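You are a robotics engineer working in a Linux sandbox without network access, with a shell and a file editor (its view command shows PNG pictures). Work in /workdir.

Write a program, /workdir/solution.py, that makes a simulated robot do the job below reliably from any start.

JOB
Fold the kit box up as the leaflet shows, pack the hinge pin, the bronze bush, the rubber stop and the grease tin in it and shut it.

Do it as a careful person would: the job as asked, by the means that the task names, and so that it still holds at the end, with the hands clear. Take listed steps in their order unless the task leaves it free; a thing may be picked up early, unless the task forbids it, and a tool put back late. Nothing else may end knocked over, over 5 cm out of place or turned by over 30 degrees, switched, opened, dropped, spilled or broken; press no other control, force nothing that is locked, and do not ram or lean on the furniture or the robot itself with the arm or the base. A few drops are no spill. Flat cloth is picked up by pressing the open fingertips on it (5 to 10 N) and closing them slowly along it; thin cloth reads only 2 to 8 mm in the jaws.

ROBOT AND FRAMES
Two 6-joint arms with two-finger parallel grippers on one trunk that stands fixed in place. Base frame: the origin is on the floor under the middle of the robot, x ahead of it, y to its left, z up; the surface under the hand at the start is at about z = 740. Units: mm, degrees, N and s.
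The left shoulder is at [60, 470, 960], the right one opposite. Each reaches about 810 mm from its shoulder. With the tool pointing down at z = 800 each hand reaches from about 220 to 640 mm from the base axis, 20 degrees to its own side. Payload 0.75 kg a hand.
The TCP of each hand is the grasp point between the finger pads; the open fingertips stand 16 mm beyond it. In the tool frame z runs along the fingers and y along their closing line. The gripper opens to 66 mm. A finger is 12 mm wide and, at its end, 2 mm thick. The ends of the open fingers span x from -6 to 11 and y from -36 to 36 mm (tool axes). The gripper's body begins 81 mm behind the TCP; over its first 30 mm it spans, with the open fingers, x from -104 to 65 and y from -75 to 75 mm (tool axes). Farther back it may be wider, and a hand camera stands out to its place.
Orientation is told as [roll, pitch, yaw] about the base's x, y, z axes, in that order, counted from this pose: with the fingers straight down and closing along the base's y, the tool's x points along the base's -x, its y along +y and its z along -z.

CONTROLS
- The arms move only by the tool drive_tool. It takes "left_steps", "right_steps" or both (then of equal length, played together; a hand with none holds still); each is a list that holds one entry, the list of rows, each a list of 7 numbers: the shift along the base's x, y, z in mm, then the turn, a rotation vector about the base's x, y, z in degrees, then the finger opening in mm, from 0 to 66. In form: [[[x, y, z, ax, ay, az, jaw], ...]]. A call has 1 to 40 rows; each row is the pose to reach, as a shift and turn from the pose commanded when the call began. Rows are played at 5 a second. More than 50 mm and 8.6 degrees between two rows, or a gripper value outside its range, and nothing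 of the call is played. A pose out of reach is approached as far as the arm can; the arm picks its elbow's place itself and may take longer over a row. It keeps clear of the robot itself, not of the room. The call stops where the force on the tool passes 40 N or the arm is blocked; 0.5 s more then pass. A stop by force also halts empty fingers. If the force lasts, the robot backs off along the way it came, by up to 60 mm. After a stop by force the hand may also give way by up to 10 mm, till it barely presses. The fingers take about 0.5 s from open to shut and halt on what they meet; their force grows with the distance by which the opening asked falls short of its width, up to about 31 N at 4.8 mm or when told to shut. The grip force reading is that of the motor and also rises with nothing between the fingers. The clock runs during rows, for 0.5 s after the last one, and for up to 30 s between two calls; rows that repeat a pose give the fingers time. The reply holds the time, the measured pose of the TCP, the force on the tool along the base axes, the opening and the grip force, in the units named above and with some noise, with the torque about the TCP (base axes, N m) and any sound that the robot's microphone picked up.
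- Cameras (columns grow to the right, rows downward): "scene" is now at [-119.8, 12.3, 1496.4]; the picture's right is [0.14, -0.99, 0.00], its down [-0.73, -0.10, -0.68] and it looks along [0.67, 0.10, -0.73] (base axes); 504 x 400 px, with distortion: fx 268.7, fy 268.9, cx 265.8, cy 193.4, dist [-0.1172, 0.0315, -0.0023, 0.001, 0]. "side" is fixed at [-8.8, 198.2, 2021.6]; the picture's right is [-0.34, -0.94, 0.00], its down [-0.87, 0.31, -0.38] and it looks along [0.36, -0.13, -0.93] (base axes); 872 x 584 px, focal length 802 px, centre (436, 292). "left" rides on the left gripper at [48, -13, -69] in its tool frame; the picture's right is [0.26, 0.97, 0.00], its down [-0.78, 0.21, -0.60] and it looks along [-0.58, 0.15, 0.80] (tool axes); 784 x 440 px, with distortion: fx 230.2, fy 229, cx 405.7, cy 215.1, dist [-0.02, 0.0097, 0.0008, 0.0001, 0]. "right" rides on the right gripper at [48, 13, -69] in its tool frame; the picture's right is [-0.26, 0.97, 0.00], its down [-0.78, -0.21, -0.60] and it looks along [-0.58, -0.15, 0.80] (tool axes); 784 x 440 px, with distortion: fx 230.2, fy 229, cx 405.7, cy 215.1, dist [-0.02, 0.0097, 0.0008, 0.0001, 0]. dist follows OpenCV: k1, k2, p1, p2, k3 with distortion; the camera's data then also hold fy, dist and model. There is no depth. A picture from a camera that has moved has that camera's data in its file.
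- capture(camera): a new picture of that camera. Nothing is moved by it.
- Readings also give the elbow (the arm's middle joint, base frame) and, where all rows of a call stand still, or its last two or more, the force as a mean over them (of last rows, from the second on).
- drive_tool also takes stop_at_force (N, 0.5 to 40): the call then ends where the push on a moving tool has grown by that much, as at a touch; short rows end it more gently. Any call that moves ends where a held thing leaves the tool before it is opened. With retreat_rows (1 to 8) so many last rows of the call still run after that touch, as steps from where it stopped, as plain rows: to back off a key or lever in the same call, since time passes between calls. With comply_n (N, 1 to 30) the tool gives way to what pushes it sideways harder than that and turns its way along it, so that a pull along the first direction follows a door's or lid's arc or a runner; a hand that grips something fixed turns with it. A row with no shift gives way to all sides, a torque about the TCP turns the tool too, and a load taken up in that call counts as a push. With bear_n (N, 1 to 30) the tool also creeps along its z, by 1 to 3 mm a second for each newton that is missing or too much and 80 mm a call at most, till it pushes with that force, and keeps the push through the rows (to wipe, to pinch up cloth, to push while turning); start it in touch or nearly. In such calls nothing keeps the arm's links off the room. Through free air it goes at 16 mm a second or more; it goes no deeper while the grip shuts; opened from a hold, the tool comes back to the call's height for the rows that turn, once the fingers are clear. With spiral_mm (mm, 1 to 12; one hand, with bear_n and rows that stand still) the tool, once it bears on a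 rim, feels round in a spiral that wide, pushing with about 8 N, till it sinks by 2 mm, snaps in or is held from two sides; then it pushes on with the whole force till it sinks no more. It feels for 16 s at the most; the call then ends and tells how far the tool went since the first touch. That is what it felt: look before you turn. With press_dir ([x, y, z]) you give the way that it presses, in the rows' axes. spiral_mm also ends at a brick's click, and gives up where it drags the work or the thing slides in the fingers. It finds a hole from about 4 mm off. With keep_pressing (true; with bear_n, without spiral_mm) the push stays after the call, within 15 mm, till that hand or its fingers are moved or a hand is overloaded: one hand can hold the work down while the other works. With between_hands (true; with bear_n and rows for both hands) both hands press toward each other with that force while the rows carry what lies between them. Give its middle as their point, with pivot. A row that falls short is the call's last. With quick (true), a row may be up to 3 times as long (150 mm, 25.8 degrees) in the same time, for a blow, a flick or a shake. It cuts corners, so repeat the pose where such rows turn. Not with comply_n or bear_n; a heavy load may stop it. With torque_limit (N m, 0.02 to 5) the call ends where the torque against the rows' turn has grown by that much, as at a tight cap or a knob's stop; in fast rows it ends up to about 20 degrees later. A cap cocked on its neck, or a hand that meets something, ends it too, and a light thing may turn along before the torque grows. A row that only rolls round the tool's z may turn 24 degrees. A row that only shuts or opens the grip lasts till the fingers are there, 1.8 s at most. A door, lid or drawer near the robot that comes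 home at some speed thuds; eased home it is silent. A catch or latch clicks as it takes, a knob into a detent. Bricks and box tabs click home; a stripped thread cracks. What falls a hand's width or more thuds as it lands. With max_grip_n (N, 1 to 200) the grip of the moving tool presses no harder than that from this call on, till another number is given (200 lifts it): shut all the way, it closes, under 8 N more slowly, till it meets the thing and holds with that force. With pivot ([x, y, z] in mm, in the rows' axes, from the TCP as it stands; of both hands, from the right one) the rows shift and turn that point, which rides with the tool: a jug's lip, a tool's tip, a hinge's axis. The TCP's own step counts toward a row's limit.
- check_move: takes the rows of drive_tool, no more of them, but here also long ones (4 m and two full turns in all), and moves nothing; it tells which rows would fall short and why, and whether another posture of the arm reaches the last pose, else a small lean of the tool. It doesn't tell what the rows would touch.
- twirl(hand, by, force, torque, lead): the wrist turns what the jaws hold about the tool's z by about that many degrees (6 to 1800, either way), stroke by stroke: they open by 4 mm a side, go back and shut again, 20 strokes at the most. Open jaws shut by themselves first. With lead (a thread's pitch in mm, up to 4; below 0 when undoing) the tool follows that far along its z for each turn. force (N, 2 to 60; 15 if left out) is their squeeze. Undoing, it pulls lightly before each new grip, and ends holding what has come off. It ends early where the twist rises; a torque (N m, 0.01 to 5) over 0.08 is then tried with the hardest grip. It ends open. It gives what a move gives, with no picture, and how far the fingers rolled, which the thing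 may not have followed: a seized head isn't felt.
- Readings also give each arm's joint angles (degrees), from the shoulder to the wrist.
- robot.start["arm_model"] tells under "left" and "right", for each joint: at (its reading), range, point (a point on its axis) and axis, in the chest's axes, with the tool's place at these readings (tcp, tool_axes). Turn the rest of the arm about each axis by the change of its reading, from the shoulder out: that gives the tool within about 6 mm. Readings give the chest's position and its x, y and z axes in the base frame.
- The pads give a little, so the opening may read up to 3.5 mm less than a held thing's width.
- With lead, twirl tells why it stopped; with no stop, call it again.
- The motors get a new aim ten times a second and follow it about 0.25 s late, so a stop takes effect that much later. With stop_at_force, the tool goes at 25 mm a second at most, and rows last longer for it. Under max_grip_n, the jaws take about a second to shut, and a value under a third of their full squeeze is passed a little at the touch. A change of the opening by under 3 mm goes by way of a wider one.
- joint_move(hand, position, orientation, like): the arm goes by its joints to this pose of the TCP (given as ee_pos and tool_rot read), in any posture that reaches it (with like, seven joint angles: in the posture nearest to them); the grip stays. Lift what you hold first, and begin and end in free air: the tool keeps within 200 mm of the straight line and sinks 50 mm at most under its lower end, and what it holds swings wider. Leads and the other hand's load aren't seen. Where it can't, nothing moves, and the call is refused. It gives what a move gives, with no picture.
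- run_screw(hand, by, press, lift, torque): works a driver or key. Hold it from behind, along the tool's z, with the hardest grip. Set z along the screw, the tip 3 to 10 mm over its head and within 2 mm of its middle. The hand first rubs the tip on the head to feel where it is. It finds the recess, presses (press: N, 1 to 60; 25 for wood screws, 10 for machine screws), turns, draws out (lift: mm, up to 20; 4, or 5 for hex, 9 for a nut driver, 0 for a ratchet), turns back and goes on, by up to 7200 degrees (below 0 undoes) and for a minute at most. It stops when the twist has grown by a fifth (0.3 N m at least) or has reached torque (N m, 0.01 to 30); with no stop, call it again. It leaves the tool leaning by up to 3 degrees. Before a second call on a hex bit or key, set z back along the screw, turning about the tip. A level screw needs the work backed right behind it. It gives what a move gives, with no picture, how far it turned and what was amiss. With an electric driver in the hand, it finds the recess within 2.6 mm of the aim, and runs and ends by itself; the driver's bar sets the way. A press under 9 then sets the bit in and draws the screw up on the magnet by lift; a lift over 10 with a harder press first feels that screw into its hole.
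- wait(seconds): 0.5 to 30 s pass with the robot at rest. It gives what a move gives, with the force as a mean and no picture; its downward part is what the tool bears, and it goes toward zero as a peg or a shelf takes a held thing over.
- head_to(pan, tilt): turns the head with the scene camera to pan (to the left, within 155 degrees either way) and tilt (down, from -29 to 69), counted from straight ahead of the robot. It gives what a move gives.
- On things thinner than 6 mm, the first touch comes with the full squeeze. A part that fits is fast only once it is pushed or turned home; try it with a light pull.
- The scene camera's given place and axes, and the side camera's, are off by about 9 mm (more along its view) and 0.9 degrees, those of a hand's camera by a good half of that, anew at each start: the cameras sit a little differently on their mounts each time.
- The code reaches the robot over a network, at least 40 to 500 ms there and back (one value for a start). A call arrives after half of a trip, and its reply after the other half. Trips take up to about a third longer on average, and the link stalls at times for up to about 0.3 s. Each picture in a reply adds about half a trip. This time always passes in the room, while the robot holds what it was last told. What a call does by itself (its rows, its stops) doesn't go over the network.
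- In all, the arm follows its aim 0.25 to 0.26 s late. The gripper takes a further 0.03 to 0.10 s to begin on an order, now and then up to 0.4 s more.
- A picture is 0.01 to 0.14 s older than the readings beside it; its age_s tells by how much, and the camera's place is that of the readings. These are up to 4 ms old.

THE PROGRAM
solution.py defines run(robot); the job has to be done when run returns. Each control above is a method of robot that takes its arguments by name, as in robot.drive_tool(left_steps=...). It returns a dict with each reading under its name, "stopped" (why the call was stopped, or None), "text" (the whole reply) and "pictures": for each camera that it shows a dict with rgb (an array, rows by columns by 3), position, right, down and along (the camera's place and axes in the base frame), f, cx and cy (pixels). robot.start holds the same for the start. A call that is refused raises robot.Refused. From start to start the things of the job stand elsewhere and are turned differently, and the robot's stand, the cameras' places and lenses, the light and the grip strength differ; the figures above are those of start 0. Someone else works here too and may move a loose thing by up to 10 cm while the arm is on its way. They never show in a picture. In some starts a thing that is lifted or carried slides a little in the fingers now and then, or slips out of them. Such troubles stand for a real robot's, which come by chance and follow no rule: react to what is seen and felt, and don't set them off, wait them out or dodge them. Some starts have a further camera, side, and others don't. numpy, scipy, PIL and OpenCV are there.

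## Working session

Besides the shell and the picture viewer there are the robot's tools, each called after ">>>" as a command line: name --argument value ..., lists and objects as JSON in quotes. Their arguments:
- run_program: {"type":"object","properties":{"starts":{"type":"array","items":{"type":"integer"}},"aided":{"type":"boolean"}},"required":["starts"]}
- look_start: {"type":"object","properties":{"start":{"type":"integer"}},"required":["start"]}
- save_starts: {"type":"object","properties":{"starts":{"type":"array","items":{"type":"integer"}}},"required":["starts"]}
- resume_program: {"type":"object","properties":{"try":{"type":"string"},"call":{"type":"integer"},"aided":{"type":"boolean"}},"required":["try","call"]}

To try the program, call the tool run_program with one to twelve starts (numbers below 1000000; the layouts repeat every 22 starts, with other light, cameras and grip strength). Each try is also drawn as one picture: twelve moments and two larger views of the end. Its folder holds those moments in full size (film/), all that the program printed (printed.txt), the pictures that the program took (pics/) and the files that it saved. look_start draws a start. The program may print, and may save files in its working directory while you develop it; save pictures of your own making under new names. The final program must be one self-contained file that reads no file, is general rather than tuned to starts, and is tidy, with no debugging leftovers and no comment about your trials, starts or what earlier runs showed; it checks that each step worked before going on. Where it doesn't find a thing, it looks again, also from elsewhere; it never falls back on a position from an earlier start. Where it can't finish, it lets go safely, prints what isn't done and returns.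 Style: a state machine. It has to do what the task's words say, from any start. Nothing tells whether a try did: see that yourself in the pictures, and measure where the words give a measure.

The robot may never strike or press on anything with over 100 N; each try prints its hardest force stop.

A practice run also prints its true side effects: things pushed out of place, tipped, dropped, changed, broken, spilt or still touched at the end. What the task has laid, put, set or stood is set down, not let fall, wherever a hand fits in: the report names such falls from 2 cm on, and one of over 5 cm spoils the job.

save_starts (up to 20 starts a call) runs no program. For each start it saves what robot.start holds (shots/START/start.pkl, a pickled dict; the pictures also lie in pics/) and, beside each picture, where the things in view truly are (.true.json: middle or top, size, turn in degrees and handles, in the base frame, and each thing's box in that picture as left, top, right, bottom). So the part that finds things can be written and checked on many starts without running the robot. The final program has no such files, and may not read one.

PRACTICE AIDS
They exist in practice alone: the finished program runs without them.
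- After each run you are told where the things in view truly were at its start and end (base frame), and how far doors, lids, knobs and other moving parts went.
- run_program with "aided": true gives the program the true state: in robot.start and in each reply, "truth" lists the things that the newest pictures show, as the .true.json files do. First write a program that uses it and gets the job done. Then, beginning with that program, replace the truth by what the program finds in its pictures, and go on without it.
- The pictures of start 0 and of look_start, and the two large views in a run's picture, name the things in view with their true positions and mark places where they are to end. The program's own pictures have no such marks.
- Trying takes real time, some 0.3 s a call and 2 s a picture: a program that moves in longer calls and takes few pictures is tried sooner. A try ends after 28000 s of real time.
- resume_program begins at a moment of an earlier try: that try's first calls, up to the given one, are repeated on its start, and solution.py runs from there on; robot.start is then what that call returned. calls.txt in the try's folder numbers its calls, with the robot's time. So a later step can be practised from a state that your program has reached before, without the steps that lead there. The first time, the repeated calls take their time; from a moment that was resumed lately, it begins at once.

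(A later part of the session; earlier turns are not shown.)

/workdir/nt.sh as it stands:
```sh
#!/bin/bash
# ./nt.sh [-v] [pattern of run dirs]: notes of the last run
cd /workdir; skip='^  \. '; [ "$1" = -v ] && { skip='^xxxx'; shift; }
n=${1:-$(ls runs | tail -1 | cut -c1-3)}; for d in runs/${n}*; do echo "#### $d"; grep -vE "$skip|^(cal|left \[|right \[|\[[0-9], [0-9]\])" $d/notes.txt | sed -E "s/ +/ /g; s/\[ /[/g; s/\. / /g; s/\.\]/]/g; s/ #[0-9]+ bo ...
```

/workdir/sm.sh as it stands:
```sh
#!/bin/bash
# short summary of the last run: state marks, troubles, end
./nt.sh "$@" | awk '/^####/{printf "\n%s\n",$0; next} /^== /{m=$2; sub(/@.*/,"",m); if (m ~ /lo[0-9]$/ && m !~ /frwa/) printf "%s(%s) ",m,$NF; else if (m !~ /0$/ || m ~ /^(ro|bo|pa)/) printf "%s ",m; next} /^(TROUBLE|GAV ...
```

>>> run_program --starts '[33,34,36,23,24,27,26,28,22]' --aided true

```text
start 33: the program ran to its end; ended at 1486 s after 804 calls; force stops 0; side effects: none; picture: runs/056_start33/film.png
truly, at the start (base frame, mm): kit box middle [471.0, -76.0, 741.0], turned 11.0 degrees; hinge pin middle [377.0, -385.0, 750.0], turned 117.0 degrees; kit box inside top [471.0, -74.0, 743.0], turned 11.0 degrees; bronze bush middle [337.0, -296.0, 750.0], turned -167.0 degrees; rubber stop middle [612.0, 424.0, 750.0], turned 125.0 degrees; grease tin middle [353.0, 341.0, 750.0], turned 152.0 degrees; kit box left side middle [357.0, -99.0, 741.0], turned to 0.0 degrees (shut 90.0, open 0.0); kit box left front ear middle [378.0, -199.0, 741.0], turned to -0.0 degrees (shut 90.0, open 0.0); kit box left lid wing middle [328.0, 100.0, 741.0], turned to 0.0 degrees (shut 90.0, open 0.0); kit box lid middle [432.0, 118.0, 741.0], turned to 0.0 degrees (shut 90.0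, open 0.0); kit box lid flap middle [414.0, 207.0, 741.0], turned to 0.0 degrees (shut 90.0, open 0.0); kit box left back ear middle [338.0, 0.0, 741.0], turned to 0.0 degrees (shut 90.0, open 0.0); kit box front wall middle [491.0, -175.0, 741.0], turned to -0.0 degrees (shut 90.0, open 0.0); kit box wall top middle [497.0, -202.0, 741.0], turned to -0.0 degrees (shut 90.0, open 0.0); kit box back wall middle [451.0, 24.0, 741.0], turned to -0.0 degrees (shut 90.0, open 0.0); kit box inner wall middle [502.0, -229.0, 741.0], turned to 0.0 degrees (shut 90.0, open 0.0)
truly, at the end (base frame, mm): kit box middle [415.0, -50.0, 741.0], turned 0.0 degrees; hinge pin middle [396.0, -81.0, 753.0], turned -179.0 degrees; kit box inside top [415.0, -48.0, 743.0], turned 0.0 degrees; bronze bush middle [468.0, -76.0, 753.0], turned -5.0 degrees; rubber stop middle [388.0, -20.0, 753.0], turned -41.0 degrees; grease tin middle [452.0, -25.0, 753.0], turned -149.0 degrees; kit box wall top middle [415.0, -123.0, 791.0], turned to 79.4 degrees (shut 90.0, open 0.0); kit box front wall middle [415.0, -126.0, 766.0], turned to 89.5 degrees (shut 90.0, open 0.0); kit box inner wall middle [415.0, -119.0, 768.0], turned to 99.6 degrees (shut 90.0, open 0.0); kit box left front ear middle [353.0, -123.0, 765.0], turned to 89.6 degrees (shut 90.0, open 0.0); kit box lid flap middle [415.0, -115.0, 766.0], turned to 85.4 degrees (shut 90.0, open 0.0); kit box right front ear middle [477.0, -123.0, 766.0], turned to 89.6 degrees (shut 90.0, open 0.0); kit box lid middle [414.0, -42.0, 788.0], turned to 94.3 degrees (shut 90.0, open 0.0); kit box left side middle [324.0, -50.0, 766.0], turned to 91.4 degrees (shut 90.0, open 0.0); kit box left lid wing middle [329.0, -45.0, 769.0],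 turned to 93.8 degrees (shut 90.0, open 0.0); kit box back wall middle [414.0, 28.0, 766.0], turned to 87.6 degrees (shut 90.0, open 0.0)
truly, parts that move: kit box left side turns from 90 (shut) to 0 (open) degrees: 0 at the start, 0 to 159.9 on the way, 91.4 at the end; kit box left front ear turns from 90 (shut) to 0 (open) degrees: -0 at the start, -75.5 to 156.3 on the way, 89.6 at the end; kit box left lid wing turns from 90 (shut) to 0 (open) degrees: 0 at the start, 0 to 162.4 on the way, 93.8 at the end; kit box lid turns from 90 (shut) to 0 (open) degrees: 0 at the start, -3.5 to 94.4 on the way, 94.3 at the end; kit box lid flap turns from 90 (shut) to 0 (open) degrees: 0 at the start, -14.2 to 107.5 on the way, 85.4 at the end; kit box left back ear turns from 90 (shut) to 0 (open) degrees: 0 at the start, -75.4 to 166.3 on the way, 90.3 at the end; kit box front wall turns from 90 (shut) to 0 (open) degrees: -0 at the start, -0.2 to 90.5 on the way, 89.5 at the end; kit box wall top turns from 90 (shut) to 0 (open) degrees: -0 at the start, -0 to 97.4 on the way, 79.4 at the end
rubber stop packed: injected stop@top [ 67.7 211.5 196.7]

start 34: the program ran to its end; ended at 1840 s after 938 calls; force stops 0; side effects: none; picture: runs/056_start34/film.png
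truly, at the start (base frame, mm): kit box middle [411.0, -54.0, 741.0], turned -15.0 degrees; hinge pin middle [522.0, -364.0, 750.0], turned -26.0 degrees; kit box inside top [412.0, -52.0, 743.0], turned -15.0 degrees; bronze bush middle [330.0, -391.0, 750.0], turned 96.0 degrees; rubber stop middle [494.0, 474.0, 750.0], turned -114.0 degrees; grease tin middle [346.0, 312.0, 750.0], turned -41.0 degrees; kit box left back ear middle [326.0, 74.0, 741.0], turned to 0.0 degrees (shut 90.0, open 0.0); kit box left lid wing middle [362.0, 167.0, 741.0], turned to 0.0 degrees (shut 90.0, open 0.0); kit box back wall middle [438.0, 44.0, 741.0], turned to -0.0 degrees (shut 90.0, open 0.0); kit box left front ear middle [272.0, -122.0, 741.0], turned to -0.0 degrees (shut 90.0, open 0.0); kit box lid middle [463.0, 136.0, 741.0], turned to 0.0 degrees (shut 90.0, open 0.0); kit box left side middle [299.0, -23.0, 741.0], turned to 0.0 degrees (shut 90.0, open 0.0); kit box front wall middle [385.0, -152.0, 741.0], turned to -0.0 degrees (shut 90.0, open 0.0); kit box wall top middle [377.0, -179.0, 741.0], turned to -0.0 degrees (shut 90.0, open 0.0); kit box inner wall middle [370.0, -205.0, 741.0], turned to 0.0 degrees (shut 90.0, open 0.0); kit box lid flap middle [488.0, 224.0, 741.0], turned to 0.0 degrees (shut 90.0, open 0.0)
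truly, at the end (base frame, mm): kit box middle [414.0, -53.0, 741.0], turned 0.0 degrees; hinge pin middle [522.0, -364.0, 750.0], turned -26.0 degrees; kit box inside top [414.0, -51.0, 743.0], turned 0.0 degrees; bronze bush middle [330.0, -391.0, 750.0], turned 96.0 degrees; rubber stop middle [494.0, 474.0, 750.0], turned -114.0 degrees; grease tin middle [346.0, 312.0, 750.0], turned -41.0 degrees; kit box lid flap middle [415.0, 174.0, 881.0], turned to 52.1 degrees (shut 90.0, open 0.0); kit box left lid wing middle [330.0, 110.0, 834.0], turned to 95.8 degrees (shut 90.0, open 0.0); kit box lid middle [415.0, 118.0, 817.0], turned to -1.1 degrees (shut 90.0, open 0.0); kit box wall top middle [413.0, -126.0, 791.0], turned to 80.1 degrees (shut 90.0, open 0.0); kit box right lid wing middle [499.0, 108.0, 833.0], turned to 98.0 degrees (shut 90.0, open 0.0); kit box front wall middle [413.0, -129.0, 766.0], turned to 89.5 degrees (shut 90.0, open 0.0); kit box inner wall middle [413.0, -122.0, 768.0], turned to 98.9 degrees (shut 90.0, open 0.0); kit box left front ear middle [351.0, -126.0, 765.0], turned to 89.6 degrees (shut 90.0, open 0.0); kit box right front ear middle [475.0, -127.0, 766.0], turned to 89.6 degrees (shut 90.0, open 0.0); kit box left side middle [323.0, -52.0, 766.0], turned to 91.4 degrees (shut 90.0, open 0.0)
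truly, parts that move: kit box left back ear turns from 90 (shut) to 0 (open) degrees: 0 at the start, -72.3 to 165.3 on the way, 96.9 at the end; kit box left lid wing turns from 90 (shut) to 0 (open) degrees: 0 at the start, 0 to 160.1 on the way, 95.8 at the end; kit box back wall turns from 90 (shut) to 0 (open) degrees: -0 at the start, -1.1 to 90.7 on the way, 39.4 at the end; kit box left front ear turns from 90 (shut) to 0 (open) degrees: -0 at the start, -72.3 to 157.5 on the way, 89.6 at the end; kit box lid turns from 90 (shut) to 0 (open) degrees: 0 at the start, -1.1 to 3.4 on the way, -1.1 at the end; kit box left side turns from 90 (shut) to 0 (open) degrees: 0 at the start, 0 to 158.9 on the way, 91.4 at the end; kit box front wall turns from 90 (shut) to 0 (open) degrees: -0 at the start, -0.2 to 90.5 on the way, 89.5 at the end; kit box wall top turns from 90 (shut) to 0 (open) degrees: -0 at the start, -0 to 101.4 on the way, 80.1 at the end
back wall up and flap in: injected at gripped 22
hinge pin packed: the hinge pin is not where it was
hinge pin packed: the hinge pin is not where it was
hinge pin packed: the hinge pin is not where it was
hinge pin packed: the hinge pin is not where it was
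hinge pin packed: the hinge pin is not where it was
hinge pin packed: the hinge pin is not where it was
hinge pin packed: the hinge pin is not where it was
hinge pin packed: the hinge pin is not where it was
hinge pin packed: the hinge pin is not where it was
hinge pin packed: the hinge pin is not where it was

start 36: the program ran to its end; ended at 1501 s after 746 calls; force stops 0; side effects: kit pin was dropped, not set down; hinge pin was let fall 5 cm into its place; picture: runs/056_start36/film.png
truly, at the start (base frame, mm): kit box middle [472.0, -21.0, 741.0], turned 18.0 degrees; hinge pin middle [554.0, -426.0, 750.0], turned 171.0 degrees; kit box inside top [472.0, -20.0, 743.0], turned 18.0 degrees; bronze bush middle [596.0, -300.0, 750.0], turned -120.0 degrees; rubber stop middle [516.0, 381.0, 750.0], turned 170.0 degrees; grease tin middle [666.0, 254.0, 750.0], turned 144.0 degrees; kit box lid middle [411.0, 166.0, 741.0], turned to 0.0 degrees (shut 90.0, open 0.0); kit box lid flap middle [382.0, 253.0, 741.0], turned to 0.0 degrees (shut 90.0, open 0.0); kit box left lid wing middle [309.0, 136.0, 741.0], turned to 0.0 degrees (shut 90.0, open 0.0); kit box back wall middle [441.0, 75.0, 741.0], turned to -0.0 degrees (shut 90.0, open 0.0); kit box right lid wing middle [510.0, 202.0, 741.0], turned to 0.0 degrees (shut 90.0, open 0.0); kit box left front ear middle [394.0, -155.0, 741.0], turned to -0.0 degrees (shut 90.0, open 0.0); kit box left side middle [362.0, -58.0, 741.0], turned to 0.0 degrees (shut 90.0, open 0.0); kit box left back ear middle [331.0, 38.0, 741.0], turned to 0.0 degrees (shut 90.0, open 0.0); kit box right back ear middle [551.0, 111.0, 741.0], turned to 0.0 degrees (shut 90.0, open 0.0); kit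 box front wall middle [504.0, -117.0, 741.0], turned to -0.0 degrees (shut 90.0, open 0.0)
truly, at the end (base frame, mm): kit box middle [417.0, -54.0, 741.0], turned -3.0 degrees; hinge pin middle [389.0, -90.0, 753.0], turned 176.0 degrees; kit box inside top [417.0, -52.0, 743.0], turned -3.0 degrees; bronze bush middle [468.0, -87.0, 753.0], turned 152.0 degrees; rubber stop middle [386.0, -30.0, 753.0], turned 77.0 degrees; grease tin middle [457.0, -33.0, 753.0], turned 162.0 degrees; kit box wall top middle [414.0, -127.0, 791.0], turned to 80.6 degrees (shut 90.0, open 0.0); kit box front wall middle [414.0, -130.0, 766.0], turned to 89.5 degrees (shut 90.0, open 0.0); kit box inner wall middle [414.0, -123.0, 767.0], turned to 98.4 degrees (shut 90.0, open 0.0); kit box left front ear middle [352.0, -124.0, 765.0], turned to 89.6 degrees (shut 90.0, open 0.0); kit box lid flap middle [414.0, -119.0, 769.0], turned to 86.6 degrees (shut 90.0, open 0.0); kit box right front ear middle [476.0, -130.0, 766.0], turned to 89.6 degrees (shut 90.0, open 0.0); kit box lid middle [418.0, -47.0, 790.0], turned to 93.2 degrees (shut 90.0, open 0.0); kit box left lid wing middle [332.0, -46.0, 771.0], turned to 94.6 degrees (shut 90.0, open 0.0); kit box left side middle [326.0, -50.0, 766.0], turned to 91.4 degrees (shut 90.0, open 0.0); kit box back wall middle [421.0, 24.0, 766.0], turned to 87.5 degrees (shut 90.0, open 0.0)
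truly, parts that move: kit box lid turns from 90 (shut) to 0 (open) degrees: 0 at the start, -0.1 to 93.2 on the way, 93.2 at the end; kit box lid flap turns from 90 (shut) to 0 (open) degrees: 0 at the start, -14.3 to 105.7 on the way, 86.6 at the end; kit box left lid wing turns from 90 (shut) to 0 (open) degrees: 0 at the start, 0 to 161.7 on the way, 94.6 at the end; kit box back wall turns from 90 (shut) to 0 (open) degrees: -0 at the start, -1.2 to 90.8 on the way, 87.5 at the end; kit box right lid wing turns from 90 (shut) to 0 (open) degrees: 0 at the start, 0 to 166 on the way, 96.6 at the end; kit box left front ear turns from 90 (shut) to 0 (open) degrees: -0 at the start, -75.7 to 156.1 on the way, 89.6 at the end; kit box left side turns from 90 (shut) to 0 (open) degrees: 0 at the start, 0 to 159.9 on the way, 91.4 at the end; kit box left back ear turns from 90 (shut) to 0 (open) degrees: 0 at the start, -75.7 to 166.7 on the way, 90.3 at the end
hinge pin packed: injected pin@box [-24.  -29.9  73.8]
lid shut: injected at lowered

start 23: the program ran to its end; ended at 1307 s after 697 calls; force stops 0; side effects: kit pin was dropped, not set down; hinge pin was let fall 19 cm into its place; picture: runs/056_start23/film.png
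truly, at the start (base frame, mm): kit box middle [339.0, 95.0, 741.0], turned -179.0 degrees; hinge pin middle [336.0, -328.0, 750.0], turned -95.0 degrees; kit box inside top [339.0, 93.0, 743.0], turned -179.0 degrees; bronze bush middle [517.0, -478.0, 750.0], turned -160.0 degrees; rubber stop middle [550.0, 382.0, 750.0], turned 63.0 degrees; grease tin middle [422.0, 355.0, 750.0], turned 14.0 degrees; kit box lid middle [341.0, -102.0, 741.0], turned to 0.0 degrees (shut 90.0, open 0.0); kit box lid flap middle [343.0, -194.0, 741.0], turned to 0.0 degrees (shut 90.0, open 0.0); kit box right lid wing middle [236.0, -107.0, 741.0], turned to 0.0 degrees (shut 90.0, open 0.0); kit box back wall middle [340.0, -6.0, 741.0], turned to -0.0 degrees (shut 90.0, open 0.0); kit box left lid wing middle [447.0, -104.0, 741.0], turned to 0.0 degrees (shut 90.0, open 0.0); kit box right back ear middle [224.0, -7.0, 741.0], turned to 0.0 degrees (shut 90.0, open 0.0); kit box left back ear middle [456.0, -4.0, 741.0], turned to 0.0 degrees (shut 90.0, open 0.0); kit box front wall middle [337.0, 196.0, 741.0], turned to -0.0 degrees (shut 90.0, open 0.0); kit box wall top middle [337.0, 224.0, 741.0], turned to -0.0 degrees (shut 90.0, open 0.0); kit box inner wall middle [336.0, 252.0, 741.0], turned to 0.0 degrees (shut 90.0, open 0.0)
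truly, at the end (base frame, mm): kit box middle [414.0, 29.0, 792.0], turned 179.0 degrees; hinge pin middle [404.0, -53.0, 753.0], turned -12.0 degrees; kit box inside top [414.0, 27.0, 792.0], turned 179.0 degrees; bronze bush middle [517.0, -478.0, 750.0], turned -160.0 degrees; rubber stop middle [550.0, 382.0, 750.0], turned 63.0 degrees; grease tin middle [422.0, 355.0, 750.0], turned 14.0 degrees; kit box lid flap middle [408.0, -233.0, 757.0], turned to 50.9 degrees (shut 90.0, open 0.0); kit box front wall middle [415.0, 71.0, 861.0], turned to 89.5 degrees (shut 90.0, open 0.0); kit box right front ear middle [353.0, 70.0, 858.0], turned to 89.6 degrees (shut 90.0, open 0.0); kit box inner wall middle [415.0, 65.0, 857.0], turned to 99.2 degrees (shut 90.0, open 0.0); kit box wall top middle [415.0, 52.0, 877.0], turned to 79.9 degrees (shut 90.0, open 0.0); kit box left front ear middle [477.0, 67.0, 858.0], turned to 89.6 degrees (shut 90.0, open 0.0); kit box right lid wing middle [325.0, -151.0, 760.0], turned to 95.2 degrees (shut 90.0, open 0.0); kit box lid middle [410.0, -149.0, 741.0], turned to -0.0 degrees (shut 90.0, open 0.0); kit box left lid wing middle [494.0, -154.0, 760.0], turned to 98.0 degrees (shut 90.0, open 0.0); kit box right side middle [323.0, 15.0, 810.0], turned to 91.4 degrees (shut 90.0, open 0.0)
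truly, parts that move: kit box lid turns from 90 (shut) to 0 (open) degrees: 0 at the start, -0.3 to 3.6 on the way, -0 at the end; kit box lid flap turns from 90 (shut) to 0 (open) degrees: 0 at the start, -13.7 to 104 on the way, 50.9 at the end; kit box right lid wing turns from 90 (shut) to 0 (open) degrees: 0 at the start, 0 to 160.7 on the way, 95.2 at the end; kit box back wall turns from 90 (shut) to 0 (open) degrees: -0 at the start, -1 to 90.7 on the way, 41 at the end; kit box left lid wing turns from 90 (shut) to 0 (open) degrees: 0 at the start, 0 to 164 on the way, 98 at the end; kit box right back ear turns from 90 (shut) to 0 (open) degrees: 0 at the start, -71.1 to 164.9 on the way, 95.6 at the end; kit box left back ear turns from 90 (shut) to 0 (open) degrees: 0 at the start, -31.1 to 162.6 on the way, 94.8 at the end; kit box front wall turns from 90 (shut) to 0 (open) degrees: -0 at the start, -0.2 to 90.6 on the way, 89.5 at the end
hinge pin packed: injected pin@top [-50.  181.6 198.1]
hinge pin packed: the box was not recognised
hinge pin packed: the box was not recognised
hinge pin packed: the box was not recognised
hinge pin packed: the box was not recognised

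start 24: the program ran to its end; ended at 1515 s after 786 calls; force stops 0; side effects: none; picture: runs/056_start24/film.png
truly, at the start (base frame, mm): kit box middle [383.0, -41.0, 741.0], turned 164.0 degrees; hinge pin middle [456.0, -492.0, 750.0], turned 55.0 degrees; kit box inside top [383.0, -43.0, 743.0], turned 164.0 degrees; bronze bush middle [521.0, -273.0, 750.0], turned -136.0 degrees; rubber stop middle [490.0, 270.0, 750.0], turned 56.0 degrees; grease tin middle [381.0, 247.0, 750.0], turned 94.0 degrees; kit box right front ear middle [299.0, 89.0, 741.0], turned to -0.0 degrees (shut 90.0, open 0.0); kit box inner wall middle [426.0, 109.0, 741.0], turned to -0.0 degrees (shut 90.0, open 0.0); kit box wall top middle [418.0, 83.0, 741.0], turned to -0.0 degrees (shut 90.0, open 0.0); kit box front wall middle [411.0, 56.0, 741.0], turned to -0.0 degrees (shut 90.0, open 0.0); kit box left lid wing middle [430.0, -263.0, 741.0], turned to 0.0 degrees (shut 90.0, open 0.0); kit box lid middle [329.0, -231.0, 741.0], turned to -0.0 degrees (shut 90.0, open 0.0); kit box right side middle [271.0, -10.0, 741.0], turned to -0.0 degrees (shut 90.0, open 0.0); kit box left back ear middle [467.0, -170.0, 741.0], turned to 0.0 degrees (shut 90.0, open 0.0); kit box back wall middle [355.0, -139.0, 741.0], turned to -0.0 degrees (shut 90.0, open 0.0); kit box lid flap middle [304.0, -319.0, 741.0], turned to 0.0 degrees (shut 90.0, open 0.0)
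truly, at the end (base frame, mm): kit box middle [411.0, 63.0, 741.0], turned -179.0 degrees; hinge pin middle [381.0, 27.0, 753.0], turned -180.0 degrees; kit box inside top [411.0, 61.0, 743.0], turned -179.0 degrees; rubber stop middle [380.0, 79.0, 753.0], turned -100.0 degrees; grease tin middle [450.0, 87.0, 753.0], turned -6.0 degrees; kit box wall top middle [410.0, 136.0, 791.0], turned to 79.9 degrees (shut 90.0, open 0.0); kit box front wall middle [410.0, 140.0, 766.0], turned to 89.5 degrees (shut 90.0, open 0.0); kit box inner wall middle [410.0, 133.0, 768.0], turned to 99.1 degrees (shut 90.0, open 0.0); kit box right front ear middle [348.0, 136.0, 765.0], turned to 89.6 degrees (shut 90.0, open 0.0); kit box lid flap middle [410.0, 128.0, 765.0], turned to 85.4 degrees (shut 90.0, open 0.0); kit box left front ear middle [472.0, 137.0, 766.0], turned to 89.6 degrees (shut 90.0, open 0.0); kit box lid middle [411.0, 56.0, 788.0], turned to 94.3 degrees (shut 90.0, open 0.0); kit box right lid wing middle [326.0, 57.0, 769.0], turned to 96.0 degrees (shut 90.0, open 0.0); kit box right side middle [320.0, 62.0, 766.0], turned to 91.5 degrees (shut 90.0, open 0.0); kit box left lid wing middle [495.0, 59.0, 769.0], turned to 98.3 degrees (shut 90.0, open 0.0); kit box back wall middle [411.0, -15.0, 766.0], turned to 87.6 degrees (shut 90.0, open 0.0)
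truly, parts that move: kit box right front ear turns from 90 (shut) to 0 (open) degrees: -0 at the start, -77.1 to 156.6 on the way, 89.6 at the end; kit box inner wall turns from 90 (shut) to 0 (open) degrees: -0 at the start, -0 to 109.4 on the way, 99.1 at the end; kit box wall top turns from 90 (shut) to 0 (open) degrees: -0 at the start, -0 to 97.2 on the way, 79.9 at the end; kit box front wall turns from 90 (shut) to 0 (open) degrees: -0 at the start, -0.2 to 90.5 on the way, 89.5 at the end; kit box left lid wing turns from 90 (shut) to 0 (open) degrees: 0 at the start, 0 to 164.7 on the way, 98.3 at the end; kit box lid turns from 90 (shut) to 0 (open) degrees: -0 at the start, -0.4 to 94.3 on the way, 94.3 at the end; kit box right side turns from 90 (shut) to 0 (open) degrees: -0 at the start, -0 to 160.4 on the way, 91.5 at the end; kit box left back ear turns from 90 (shut) to 0 (open) degrees: 0 at the start, -59.1 to 161.8 on the way, 89.8 at the end
bronze bush packed: injected bush@top [ 97.1 264.8 195.4]

start 27: the program ran to its end; ended at 1530 s after 815 calls; force stops 0; side effects: none; picture: runs/056_start27/film.png
truly, at the start (base frame, mm): kit box middle [471.0, 140.0, 741.0], turned 151.0 degrees; hinge pin middle [665.0, -189.0, 750.0], turned -141.0 degrees; kit box inside top [470.0, 139.0, 743.0], turned 151.0 degrees; bronze bush middle [455.0, -319.0, 750.0], turned -58.0 degrees; rubber stop middle [632.0, 499.0, 750.0], turned -55.0 degrees; grease tin middle [446.0, 457.0, 750.0], turned -84.0 degrees; kit box lid middle [376.0, -33.0, 741.0], turned to -0.0 degrees (shut 90.0, open 0.0); kit box lid flap middle [333.0, -113.0, 741.0], turned to 0.0 degrees (shut 90.0, open 0.0); kit box right lid wing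 middle [282.0, 15.0, 741.0], turned to 0.0 degrees (shut 90.0, open 0.0); kit box back wall middle [422.0, 51.0, 741.0], turned to -0.0 degrees (shut 90.0, open 0.0); kit box left lid wing middle [468.0, -86.0, 741.0], turned to 0.0 degrees (shut 90.0, open 0.0); kit box right back ear middle [321.0, 107.0, 741.0], turned to 0.0 degrees (shut 90.0, open 0.0); kit box left back ear middle [524.0, -4.0, 741.0], turned to 0.0 degrees (shut 90.0, open 0.0); kit box right front ear middle [418.0, 286.0, 741.0], turned to -0.0 degrees (shut 90.0, open 0.0); kit box right side middle [369.0, 196.0, 741.0], turned to 0.0 degrees (shut 90.0, open 0.0); kit box left side middle [573.0, 85.0, 741.0], turned to 0.0 degrees (shut 90.0, open 0.0)
truly, at the end (base frame, mm): kit box middle [420.0, 47.0, 741.0], turned -180.0 degrees; hinge pin middle [395.0, 12.0, 753.0], turned 179.0 degrees; kit box inside top [420.0, 45.0, 743.0], turned -180.0 degrees; bronze bush middle [472.0, 18.0, 753.0], turned -165.0 degrees; rubber stop middle [392.0, 71.0, 753.0], turned -80.0 degrees; grease tin middle [463.0, 70.0, 753.0], turned -144.0 degrees; kit box wall top middle [420.0, 120.0, 791.0], turned to 80.4 degrees (shut 90.0, open 0.0); kit box front wall middle [420.0, 123.0, 766.0], turned to 89.5 degrees (shut 90.0, open 0.0); kit box inner wall middle [420.0, 116.0, 768.0], turned to 98.7 degrees (shut 90.0, open 0.0); kit box right front ear middle [358.0, 120.0, 765.0], turned to 89.6 degrees (shut 90.0, open 0.0); kit box lid flap middle [420.0, 112.0, 768.0], turned to 86.3 degrees (shut 90.0, open 0.0); kit box left front ear middle [482.0, 120.0, 766.0], turned to 89.6 degrees (shut 90.0, open 0.0); kit box lid middle [420.0, 39.0, 789.0], turned to 93.4 degrees (shut 90.0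, open 0.0); kit box right lid wing middle [334.0, 42.0, 771.0], turned to 94.4 degrees (shut 90.0, open 0.0); kit box right side middle [329.0, 46.0, 766.0], turned to 91.4 degrees (shut 90.0, open 0.0); kit box back wall middle [420.0, -31.0, 766.0], turned to 87.5 degrees (shut 90.0, open 0.0)
truly, parts that move: kit box lid turns from 90 (shut) to 0 (open) degrees: -0 at the start, -0.4 to 93.4 on the way, 93.4 at the end; kit box lid flap turns from 90 (shut) to 0 (open) degrees: 0 at the start, -13.6 to 107.4 on the way, 86.3 at the end; kit box right lid wing turns from 90 (shut) to 0 (open) degrees: 0 at the start, 0 to 158.5 on the way, 94.4 at the end; kit box back wall turns from 90 (shut) to 0 (open) degrees: -0 at the start, -0.9 to 90.8 on the way, 87.5 at the end; kit box left lid wing turns from 90 (shut) to 0 (open) degrees: 0 at the start, 0 to 161.7 on the way, 96.7 at the end; kit box right back ear turns from 90 (shut) to 0 (open) degrees: 0 at the start, -75.9 to 165.7 on the way, 90.5 at the end; kit box left back ear turns from 90 (shut) to 0 (open) degrees: 0 at the start, -35.4 to 164.3 on the way, 89.4 at the end; kit box right front ear turns from 90 (shut) to 0 (open) degrees: -0 at the start, -75.9 to 152.8 on the way, 89.6 at the end
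front wall locked: injected at raised
bronze bush packed: injected bush@top [ 34.2 274.7 197.9]

start 26: the program ran to its end; ended at 1381 s after 673 calls; force stops 0; side effects: kit pin was dropped, not set down; hinge pin was let fall 18 cm into its place; picture: runs/056_start26/film.png
truly, at the start (base frame, mm): kit box middle [443.0, -93.0, 741.0], turned -153.0 degrees; hinge pin middle [400.0, -342.0, 750.0], turned -64.0 degrees; kit box inside top [444.0, -94.0, 743.0], turned -153.0 degrees; bronze bush middle [333.0, -316.0, 750.0], turned -89.0 degrees; rubber stop middle [407.0, 264.0, 750.0], turned -75.0 degrees; grease tin middle [428.0, 500.0, 750.0], turned -151.0 degrees; kit box right side middle [339.0, -145.0, 741.0], turned to 0.0 degrees (shut 90.0, open 0.0); kit box right back ear middle [384.0, -235.0, 741.0], turned to 0.0 degrees (shut 90.0, open 0.0); kit box right front ear middle [293.0, -53.0, 741.0], turned to -0.0 degrees (shut 90.0, open 0.0); kit box inner wall middle [373.0, 47.0, 741.0], turned to 0.0 degrees (shut 90.0, open 0.0); kit box wall top middle [385.0, 23.0, 741.0], turned to -0.0 degrees (shut 90.0, open 0.0); kit box front wall middle [398.0, -2.0, 741.0], turned to -0.0 degrees (shut 90.0, open 0.0); kit box back wall middle [488.0, -183.0, 741.0], turned to -0.0 degrees (shut 90.0, open 0.0); kit box right lid wing middle [438.0, -319.0, 741.0], turned to 0.0 degrees (shut 90.0, open 0.0); kit box left front ear middle [501.0, 51.0, 741.0], turned to -0.0 degrees (shut 90.0, open 0.0); kit box lid middle [531.0, -269.0, 741.0], turned to 0.0 degrees (shut 90.0, open 0.0)
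truly, at the end (base frame, mm): kit box middle [408.0, 36.0, 794.0], turned -178.0 degrees; hinge pin middle [376.0, -163.0, 753.0], turned -11.0 degrees; kit box inside top [408.0, 34.0, 794.0], turned -178.0 degrees; bronze bush middle [333.0, -316.0, 750.0], turned -89.0 degrees; rubber stop middle [407.0, 343.0, 750.0], turned -20.0 degrees; grease tin middle [428.0, 500.0, 750.0], turned -151.0 degrees; kit box front wall middle [406.0, 76.0, 864.0], turned to 89.5 degrees (shut 90.0, open 0.0); kit box lid flap middle [416.0, -224.0, 757.0], turned to 51.0 degrees (shut 90.0, open 0.0); kit box inner wall middle [407.0, 70.0, 860.0], turned to 99.5 degrees (shut 90.0, open 0.0); kit box wall top middle [407.0, 57.0, 880.0], turned to 79.5 degrees (shut 90.0, open 0.0); kit box left front ear middle [469.0, 76.0, 862.0], turned to 89.6 degrees (shut 90.0, open 0.0); kit box right lid wing middle [328.0, -146.0, 760.0], turned to 94.7 degrees (shut 90.0, open 0.0); kit box lid middle [414.0, -140.0, 742.0], turned to -0.1 degrees (shut 90.0, open 0.0); kit box left lid wing middle [498.0, -141.0, 760.0], turned to 97.4 degrees (shut 90.0, open 0.0); kit box right side middle [317.0, 17.0, 812.0], turned to 91.4 degrees (shut 90.0, open 0.0); kit box right back ear middle [346.0, -33.0, 763.0], turned to 95.9 degrees (shut 90.0, open 0.0)
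truly, parts that move: kit box right side turns from 90 (shut) to 0 (open) degrees: 0 at the start, 0 to 157.9 on the way, 91.4 at the end; kit box right back ear turns from 90 (shut) to 0 (open) degrees: 0 at the start, -69.3 to 165.1 on the way, 95.9 at the end; kit box right front ear turns from 90 (shut) to 0 (open) degrees: -0 at the start, -69.3 to 155.7 on the way, 89.6 at the end; kit box inner wall turns from 90 (shut) to 0 (open) degrees: 0 at the start, 0 to 109.6 on the way, 99.5 at the end; kit box wall top turns from 90 (shut) to 0 (open) degrees: -0 at the start, -0 to 97.5 on the way, 79.5 at the end; kit box front wall turns from 90 (shut) to 0 (open) degrees: -0 at the start, -0.2 to 90.5 on the way, 89.5 at the end; kit box back wall turns from 90 (shut) to 0 (open) degrees: -0 at the start, -0.8 to 90.7 on the way, 42.9 at the end; kit box right lid wing turns from 90 (shut) to 0 (open) degrees: 0 at the start, 0 to 159.9 on the way, 94.7 at the end
near side up: injected at over 20
hinge pin packed: injected pin@top [-35.2 210.  191.2]
hinge pin packed: the box was not recognised
hinge pin packed: the box was not recognised
hinge pin packed: the box was not recognised
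hinge pin packed: the box was not recognised

start 28: the program ran to its end; ended at 1855 s after 796 calls; force stops 0; side effects: none; picture: runs/056_start28/film.png
truly, at the start (base frame, mm): kit box middle [396.0, 7.0, 741.0], turned 164.0 degrees; hinge pin middle [366.0, -354.0, 750.0], turned -101.0 degrees; kit box inside top [395.0, 5.0, 743.0], turned 164.0 degrees; bronze bush middle [542.0, -302.0, 750.0], turned 166.0 degrees; rubber stop middle [563.0, 366.0, 750.0], turned -109.0 degrees; grease tin middle [372.0, 304.0, 750.0], turned 146.0 degrees; kit box wall top middle [431.0, 131.0, 741.0], turned to -0.0 degrees (shut 90.0, open 0.0); kit box inner wall middle [438.0, 158.0, 741.0], turned to 0.0 degrees (shut 90.0, open 0.0); kit box front wall middle [423.0, 105.0, 741.0], turned to -0.0 degrees (shut 90.0, open 0.0); kit box right front ear middle [312.0, 137.0, 741.0], turned to -0.0 degrees (shut 90.0, open 0.0); kit box back wall middle [368.0, -90.0, 741.0], turned to -0.0 degrees (shut 90.0, open 0.0); kit box lid middle [342.0, -183.0, 741.0], turned to 0.0 degrees (shut 90.0, open 0.0); kit box right back ear middle [257.0, -58.0, 741.0], turned to 0.0 degrees (shut 90.0, open 0.0); kit box right lid wing middle [239.0, -157.0, 741.0], turned to 0.0 degrees (shut 90.0, open 0.0); kit box right side middle [284.0, 39.0, 741.0], turned to -0.0 degrees (shut 90.0, open 0.0); kit box left front ear middle [535.0, 74.0, 741.0], turned to -0.0 degrees (shut 90.0, open 0.0)
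truly, at the end (base frame, mm): kit box middle [403.0, 62.0, 741.0], turned 179.0 degrees; hinge pin middle [369.0, 41.0, 753.0], turned -2.0 degrees; kit box inside top [403.0, 61.0, 743.0], turned 179.0 degrees; bronze bush middle [449.0, 33.0, 753.0], turned -175.0 degrees; rubber stop middle [373.0, 91.0, 753.0], turned 98.0 degrees; grease tin middle [443.0, 87.0, 753.0], turned -144.0 degrees; kit box wall top middle [404.0, 136.0, 791.0], turned to 80.6 degrees (shut 90.0, open 0.0); kit box front wall middle [404.0, 139.0, 766.0], turned to 89.5 degrees (shut 90.0, open 0.0); kit box inner wall middle [404.0, 132.0, 767.0], turned to 98.5 degrees (shut 90.0, open 0.0); kit box right front ear middle [342.0, 137.0, 765.0], turned to 89.6 degrees (shut 90.0, open 0.0); kit box lid flap middle [404.0, 128.0, 767.0], turned to 85.8 degrees (shut 90.0, open 0.0); kit box left front ear middle [466.0, 135.0, 766.0], turned to 89.6 degrees (shut 90.0, open 0.0); kit box lid middle [403.0, 55.0, 789.0], turned to 93.9 degrees (shut 90.0, open 0.0); kit box right lid wing middle [318.0, 59.0, 770.0], turned to 95.5 degrees (shut 90.0, open 0.0); kit box right side middle [312.0, 64.0, 766.0], turned to 91.4 degrees (shut 90.0, open 0.0); kit box left lid wing middle [488.0, 57.0, 770.0], turned to 97.0 degrees (shut 90.0, open 0.0)
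truly, parts that move: kit box wall top turns from 90 (shut) to 0 (open) degrees: -0 at the start, -0.1 to 97.5 on the way, 80.6 at the end; kit box inner wall turns from 90 (shut) to 0 (open) degrees: 0 at the start, 0 to 108.9 on the way, 98.5 at the end; kit box front wall turns from 90 (shut) to 0 (open) degrees: -0 at the start, -0.2 to 90.5 on the way, 89.5 at the end; kit box right front ear turns from 90 (shut) to 0 (open) degrees: -0 at the start, -75.3 to 154.1 on the way, 89.6 at the end; kit box back wall turns from 90 (shut) to 0 (open) degrees: -0 at the start, -1.2 to 90.8 on the way, 87.6 at the end; kit box lid turns from 90 (shut) to 0 (open) degrees: 0 at the start, -0.2 to 93.9 on the way, 93.9 at the end; kit box right back ear turns from 90 (shut) to 0 (open) degrees: 0 at the start, -75.3 to 168.6 on the way, 91.5 at the end; kit box right lid wing turns from 90 (shut) to 0 (open) degrees: 0 at the start, 0 to 161.3 on the way, 95.5 at the end
near back ear in: injected at ear 22
grease tin packed: injected tin@top [  12.2 -128.8   74. ]
grease tin packed: the grease tin is not where it was

start 22: the program ran to its end; ended at 1465 s after 761 calls; force stops 0; side effects: none; picture: runs/056_start22/film.png
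truly, at the start (base frame, mm): kit box middle [475.0, -29.0, 741.0], turned -8.0 degrees; hinge pin middle [400.0, -307.0, 750.0], turned 39.0 degrees; kit box inside top [476.0, -27.0, 743.0], turned -8.0 degrees; bronze bush middle [646.0, -242.0, 750.0], turned 161.0 degrees; rubber stop middle [330.0, 223.0, 750.0], turned 170.0 degrees; grease tin middle [393.0, 342.0, 750.0], turned 23.0 degrees; kit box left back ear middle [374.0, 86.0, 741.0], turned to 0.0 degrees (shut 90.0, open 0.0); kit box left lid wing middle [397.0, 183.0, 741.0], turned to 0.0 degrees (shut 90.0, open 0.0); kit box left side middle [360.0, -14.0, 741.0], turned to 0.0 degrees (shut 90.0, open 0.0); kit box back wall middle [489.0, 71.0, 741.0], turned to -0.0 degrees (shut 90.0, open 0.0); kit box left front ear middle [347.0, -115.0, 741.0], turned to -0.0 degrees (shut 90.0, open 0.0); kit box lid middle [502.0, 166.0, 741.0], turned to 0.0 degrees (shut 90.0, open 0.0); kit box lid flap middle [514.0, 257.0, 741.0], turned to 0.0 degrees (shut 90.0, open 0.0); kit box front wall middle [462.0, -130.0, 741.0], turned to -0.0 degrees (shut 90.0, open 0.0); kit box wall top middle [458.0, -157.0, 741.0], turned to -0.0 degrees (shut 90.0, open 0.0); kit box inner wall middle [454.0, -184.0, 741.0], turned to -0.0 degrees (shut 90.0, open 0.0)
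truly, at the end (base frame, mm): kit box middle [411.0, -39.0, 741.0], turned 2.0 degrees; hinge pin middle [380.0, -63.0, 753.0], turned 3.0 degrees; bronze bush middle [464.0, -63.0, 753.0], turned 100.0 degrees; kit box wall top middle [414.0, -113.0, 791.0], turned to 80.0 degrees (shut 90.0, open 0.0); kit box left front ear middle [353.0, -115.0, 765.0], turned to 89.6 degrees (shut 90.0, open 0.0); kit box front wall middle [414.0, -116.0, 766.0], turned to 89.5 degrees (shut 90.0, open 0.0); kit box inner wall middle [414.0, -109.0, 768.0], turned to 99.0 degrees (shut 90.0, open 0.0); kit box lid flap middle [414.0, -105.0, 766.0], turned to 85.7 degrees (shut 90.0, open 0.0); kit box right front ear middle [477.0, -110.0, 766.0], turned to 89.6 degrees (shut 90.0, open 0.0); kit box lid middle [411.0, -32.0, 788.0], turned to 94.1 degrees (shut 90.0, open 0.0); kit box back wall middle [408.0, 38.0, 766.0], turned to 87.7 degrees (shut 90.0, open 0.0); kit box left lid wing middle [326.0, -38.0, 770.0], turned to 96.8 degrees (shut 90.0, open 0.0); kit box left side middle [321.0, -43.0, 766.0], turned to 91.4 degrees (shut 90.0, open 0.0); kit box left back ear middle [345.0, 30.0, 765.0], turned to 91.7 degrees (shut 90.0, open 0.0); kit box right back ear middle [473.0, 36.0, 766.0], turned to 90.5 degrees (shut 90.0, open 0.0); kit box right lid wing middle [495.0, -32.0, 770.0], turned to 98.8 degrees (shut 90.0, open 0.0)
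truly, parts that move: kit box left back ear turns from 90 (shut) to 0 (open) degrees: 0 at the start, -71.8 to 164.5 on the way, 91.7 at the end; kit box left lid wing turns from 90 (shut) to 0 (open) degrees: 0 at the start, 0 to 162.5 on the way, 96.8 at the end; kit box left side turns from 90 (shut) to 0 (open) degrees: 0 at the start, 0 to 158.7 on the way, 91.4 at the end; kit box back wall turns from 90 (shut) to 0 (open) degrees: -0 at the start, -1.2 to 90.8 on the way, 87.7 at the end; kit box left front ear turns from 90 (shut) to 0 (open) degrees: -0 at the start, -71.8 to 156.3 on the way, 89.6 at the end; kit box lid turns from 90 (shut) to 0 (open) degrees: 0 at the start, -2.5 to 94.1 on the way, 94.1 at the end; kit box lid flap turns from 90 (shut) to 0 (open) degrees: 0 at the start, -13.6 to 107.7 on the way, 85.7 at the end; kit box front wall turns from 90 (shut) to 0 (open) degrees: -0 at the start, -0.2 to 90.5 on the way, 89.5 at the end
rubber stop packed: injected stop@top [ 20.2 176.6 195.9]
```

```bash
cd /workdir && ./sm.sh | cut -c1-170
```

```text
#### runs/056_start22
pafo0 romafo0 bowire0 fasilo0(fs=15) nesilo0(ns=19) inlo0(inner=11) fawilo0(fw=16) fawilo1(fw=25) newilo0(nw=24) fllo0(flap=24) 
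TROUBLE injected stop@top [20.2 176.6 195.9]
PART 68 rubber stop 0.57 None [431.0, 157.0, 754.0]
pafo1 rustpa1 bawaup1 
END DONE t=1465 real=1908  411,-39,2 back=88 fbe=90 ffe=90 fw=99 flap=86 front=90 inner=99 lid=94 nbe=92 nfe=90 ns=91 nw=97 rim=80
#### runs/056_start23
pafo0 bowire0 fasilo0(fs=5) fasilo1(fs=14) fasilo2(fs=21) bowire1 nesilo0(ns=13) nesilo1(ns=21) inlo0(inner=9) fawilo0(fw=12) fawilo1(fw=18) newilo0(nw=23) fllo0(flap=21)
!661: heard: thud
TROUBLE injected pin@top [-50 181.6 198.1]
TROUBLE the box was not recognised
TROUBLE the box was not recognised
TROUBLE the box was not recognised
TROUBLE the box was not recognised
GAVE UP hinge pin packed
END t=1307 real=1596  414,29,179 TILT 41 ffe=90 fw=98 flap=51 front=90 inner=99 nfe=90 ns=91 nw=95 rim=80
#### runs/056_start24
pafo0 romafo0 romafo1 bowire0 fasilo0(fs=10) fasilo1(fs=17) nesilo0(ns=19) inlo0(inner=11) fawilo0(fw=19) newilo0(nw=22) fllo0(flap=23) romafo2 bowire1 
!646: heard: thud
TROUBLE injected bush@top [97.1 264.8 195.4]
PART 73 bronze bush 0.34 None [524.0, -196.0, 750.0]
pafo1 brbupa1 
END DONE t=1515 real=1932  411,63,-179 back=88 ffe=90 fw=98 flap=85 front=90 inner=99 lid=94 nfe=90 ns=92 nw=96 rim=80
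#### runs/056_start26
pafo0 romafo0 romafo1 bowire0 fasilo0(fs=6) fasilo1(fs=15) nesilo0(ns=17) bowire1 inlo0(inner=10) fawilo0(fw=8) fawilo1(fw=17) newilo0(nw=25) fllo0(flap=23) 
TROUBLE injected at over 20
bowire2 
!638: heard: thud
TROUBLE injected pin@top [-35.2 210 191.2]
TROUBLE the box was not recognised
TROUBLE the box was not recognised
TROUBLE the box was not recognised
TROUBLE the box was not recognised
GAVE UP hinge pin packed
END t=1380 real=1643  408,36,-178 TILT 43 ffe=90 fw=97 flap=51 front=90 inner=100 nbe=96 ns=91 nw=95 rim=80
#### runs/056_start27
pafo0 bowire0 bowire1 fasilo0(fs=10) fasilo1(fs=17) nesilo0(ns=20) inlo0(inner=12) fawilo0(fw=16) fawilo1(fw=27) newilo0(nw=24) fllo0(fw=32) 
TROUBLE injected at raised
frwalo1 
!660: heard: thud
TROUBLE injected bush@top [34.2 274.7 197.9]
PART 68 bronze bush 0.49 None [464.0, -239.0, 750.0]
pafo1 brbupa1 
END DONE t=1530 real=1967  420,47,-180 back=88 ffe=90 flap=86 front=90 inner=99 lid=93 nfe=90 ns=91 nw=94 rim=80
#### runs/056_start28
pafo0 romafo0 bowire0 fasilo0(fs=7) fasilo1(fs=16) nesilo0(ns=18) inlo0(inner=12) fawilo0(fw=10) fawilo1(fw=21) newilo0(nw=24) bowire1 fllo0(flap=23) 
TROUBLE injected at ear 22
bowire2 
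PART 67 hinge pin 1.02 [400.1 20.9 750 ] [378.0, 33.0, 753.0]
TROUBLE injected tin@top [12.2 -128.8 74 ]
pafo1 
TROUBLE the grease tin is not where it was
grtipa1 grtipa2 
END DONE t=1854 real=2324  403,62,179 ffe=90 fw=97 flap=86 front=90 inner=98 lid=94 nfe=90 ns=91 nw=96 rim=81
#### runs/056_start33
pafo0 bowire0 fasilo0(fs=4) fasilo1(fs=13) fasilo2(fs=18) nesilo0(ns=17) inlo0(inner=11) fawilo0(fw=16) fawilo1(fw=27) newilo0(nw=24) fllo0(flap=23) 
TROUBLE injected stop@top [67.7 211.5 196.7]
PART 69 rubber stop 0.43 None [470.0, 210.0, 753.0]
pafo1 rustpa1 bawaup1 
END DONE t=1486 real=1868  415,-50,0 back=88 ffe=90 flap=85 front=90 inner=100 lid=94 nfe=90 ns=91 nw=94 rim=79
#### runs/056_start34
pafo0 bowire0 bowire1 fasilo0(fs=9) fasilo1(fs=18) bowire2 nesilo0(ns=18) inlo0(inner=11) fawilo0(fw=7) fawilo1(fw=20) newilo0(nw=25) fllo0(flap=24) 
TROUBLE injected at gripped 22
bawaup1 
TROUBLE the hinge pin is not where it was
PART 67 hinge pin 0.63 None [522.0, -364.0, 750.0]
PART 73 hinge pin 0.69 [531.8 -390 750 ] [522.0, -364.0, 750.0]
PART 74 hinge pin 0.27 [531.8 -390 750 ] [522.0, -364.0, 750.0]
pafo1 
PART 75 hinge pin 0.58 [531.8 -390 750 ] [522.0, -364.0, 750.0]
TROUBLE the hinge pin is not where it was
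hipipa1 
PART 77 hinge pin 0.62 None [522.0, -364.0, 750.0]
PART 83 hinge pin 0.66 [264.8 95.7 750 ] [522.0, -364.0, 750.0]
PART 84 hinge pin 0.54 [264.8 95.7 750 ] [522.0, -364.0, 750.0]
pafo2 
PART 85 hinge pin 0.69 [258.3 83.1 750 ] [522.0, -364.0, 750.0]
TROUBLE the hinge pin is not where it was
PART 86 hinge pin 0.58 [258.3 83.1 750 ] [522.0, -364.0, 750.0]
hipipa2 
PART 88 hinge pin 0.42 [258.3 83.1 750 ] [522.0, -364.0, 750.0]
PART 88 bronze bush 0.83 [327.1 -378.2 750 ] [330.0, -391.0, 750.0]
PART 89 hinge pin 0.73 [259.9 127.9 750 ] [522.0, -364.0, 750.0]
TROUBLE the hinge pin is not where it was
PART 90 hinge pin 0.41 [259.9 127.9 750 ] [522.0, -364.0, 750.0]
hipipa3 
PART 92 hinge pin 0.57 [259.9 127.9 750 ] [522.0, -364.0, 750.0]
bowire3 
PART 94 hinge pin 0.36 [259.9 127.9 750 ] [522.0, -364.0, 750.0]
PART 94 bronze bush 0.86 [326.2 -379.9 750 ] [330.0, -391.0, 750.0]
PART 95 hinge pin 0.61 [261.2 161.4 750 ] [522.0, -364.0, 750.0]
TROUBLE the hinge pin is not where it was
PART 96 hinge pin 0.37 [261.2 161.4 750 ] [522.0, -364.0, 750.0]
hipipa4 
PART 98 hinge pin 0.52 [261.2 161.4 750 ] [522.0, -364.0, 750.0]
bowire4 
PART 99 hinge pin 0.36 [261.2 161.4 750 ] [522.0, -364.0, 750.0]
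TROUBLE the hinge pin is not where it was
hipipa5 
PART 101 hinge pin 0.61 None [522.0, -364.0, 750.0]
PART 107 hinge pin 0.64 [264.9 99.1 750 ] [522.0, -364.0, 750.0]
PART 108 hinge pin 0.51 [264.9 99.1 750 ] [522.0, -364.0, 750.0]
pafo3 
PART 109 hinge pin 0.70 [259 87.2 750 ] [522.0, -364.0, 750.0]
TROUBLE the hinge pin is not where it was
PART 110 hinge pin 0.51 [259 87.2 750 ] [522.0, -364.0, 750.0]
hipipa6 
PART 112 hinge pin 0.44 [259 87.2 750 ] [522.0, -364.0, 750.0]
PART 113 hinge pin 0.71 [260 132.3 750 ] [522.0, -364.0, 750.0]
TROUBLE the hinge pin is not where it was
PART 114 hinge pin 0.36 [260 132.3 750 ] [522.0, -364.0, 750.0]
hipipa7 
PART 116 hinge pin 0.49 [260 132.3 750 ] [522.0, -364.0, 750.0]
bowire5 
PART 118 hinge pin 0.36 [260 132.3 750 ] [522.0, -364.0, 750.0]
PART 119 hinge pin 0.62 [260.8 157 750 ] [522.0, -364.0, 750.0]
TROUBLE the hinge pin is not where it was
PART 120 hinge pin 0.38 [260.8 157 750 ] [522.0, -364.0, 750.0]
hipipa8 
PART 122 hinge pin 0.48 [260.8 157 750 ] [522.0, -364.0, 750.0]
bowire6 
PART 123 hinge pin 0.33 [260.8 157 750 ] [522.0, -364.0, 750.0]
TROUBLE the hinge pin is not where it was
hipipa9 
PART 125 hinge pin 0.61 None [522.0, -364.0, 750.0]
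PART 131 hinge pin 0.61 [264.8 97.6 750 ] [522.0, -364.0, 750.0]
PART 132 hinge pin 0.53 [264.8 97.6 750 ] [522.0, -364.0, 750.0]
pafo4 
GAVE UP hinge pin packed
END t=1840 real=2168  414,-53,0 ffe=90 fw=98 flap=52 front=90 inner=99 nfe=90 ns=91 nw=96 rim=80
#### runs/056_start36
pafo0 bowire0 fasilo0(fs=3) fasilo1(fs=15) fasilo2(fs=19) nesilo0(ns=19) inlo0(inner=12) fawilo0(fw=20) newilo0(nw=23) fllo0(flap=23) 
TROUBLE injected pin@box [-24 -29.9 73.8]
pafo1 hipipa1 
TROUBLE injected at lowered
lish1 
END DONE t=1501 real=1872  417,-54,-3 back=88 ffe=90 flap=87 front=90 inner=98 lid=93 nfe=90 ns=91 nw=95 rim=81
```

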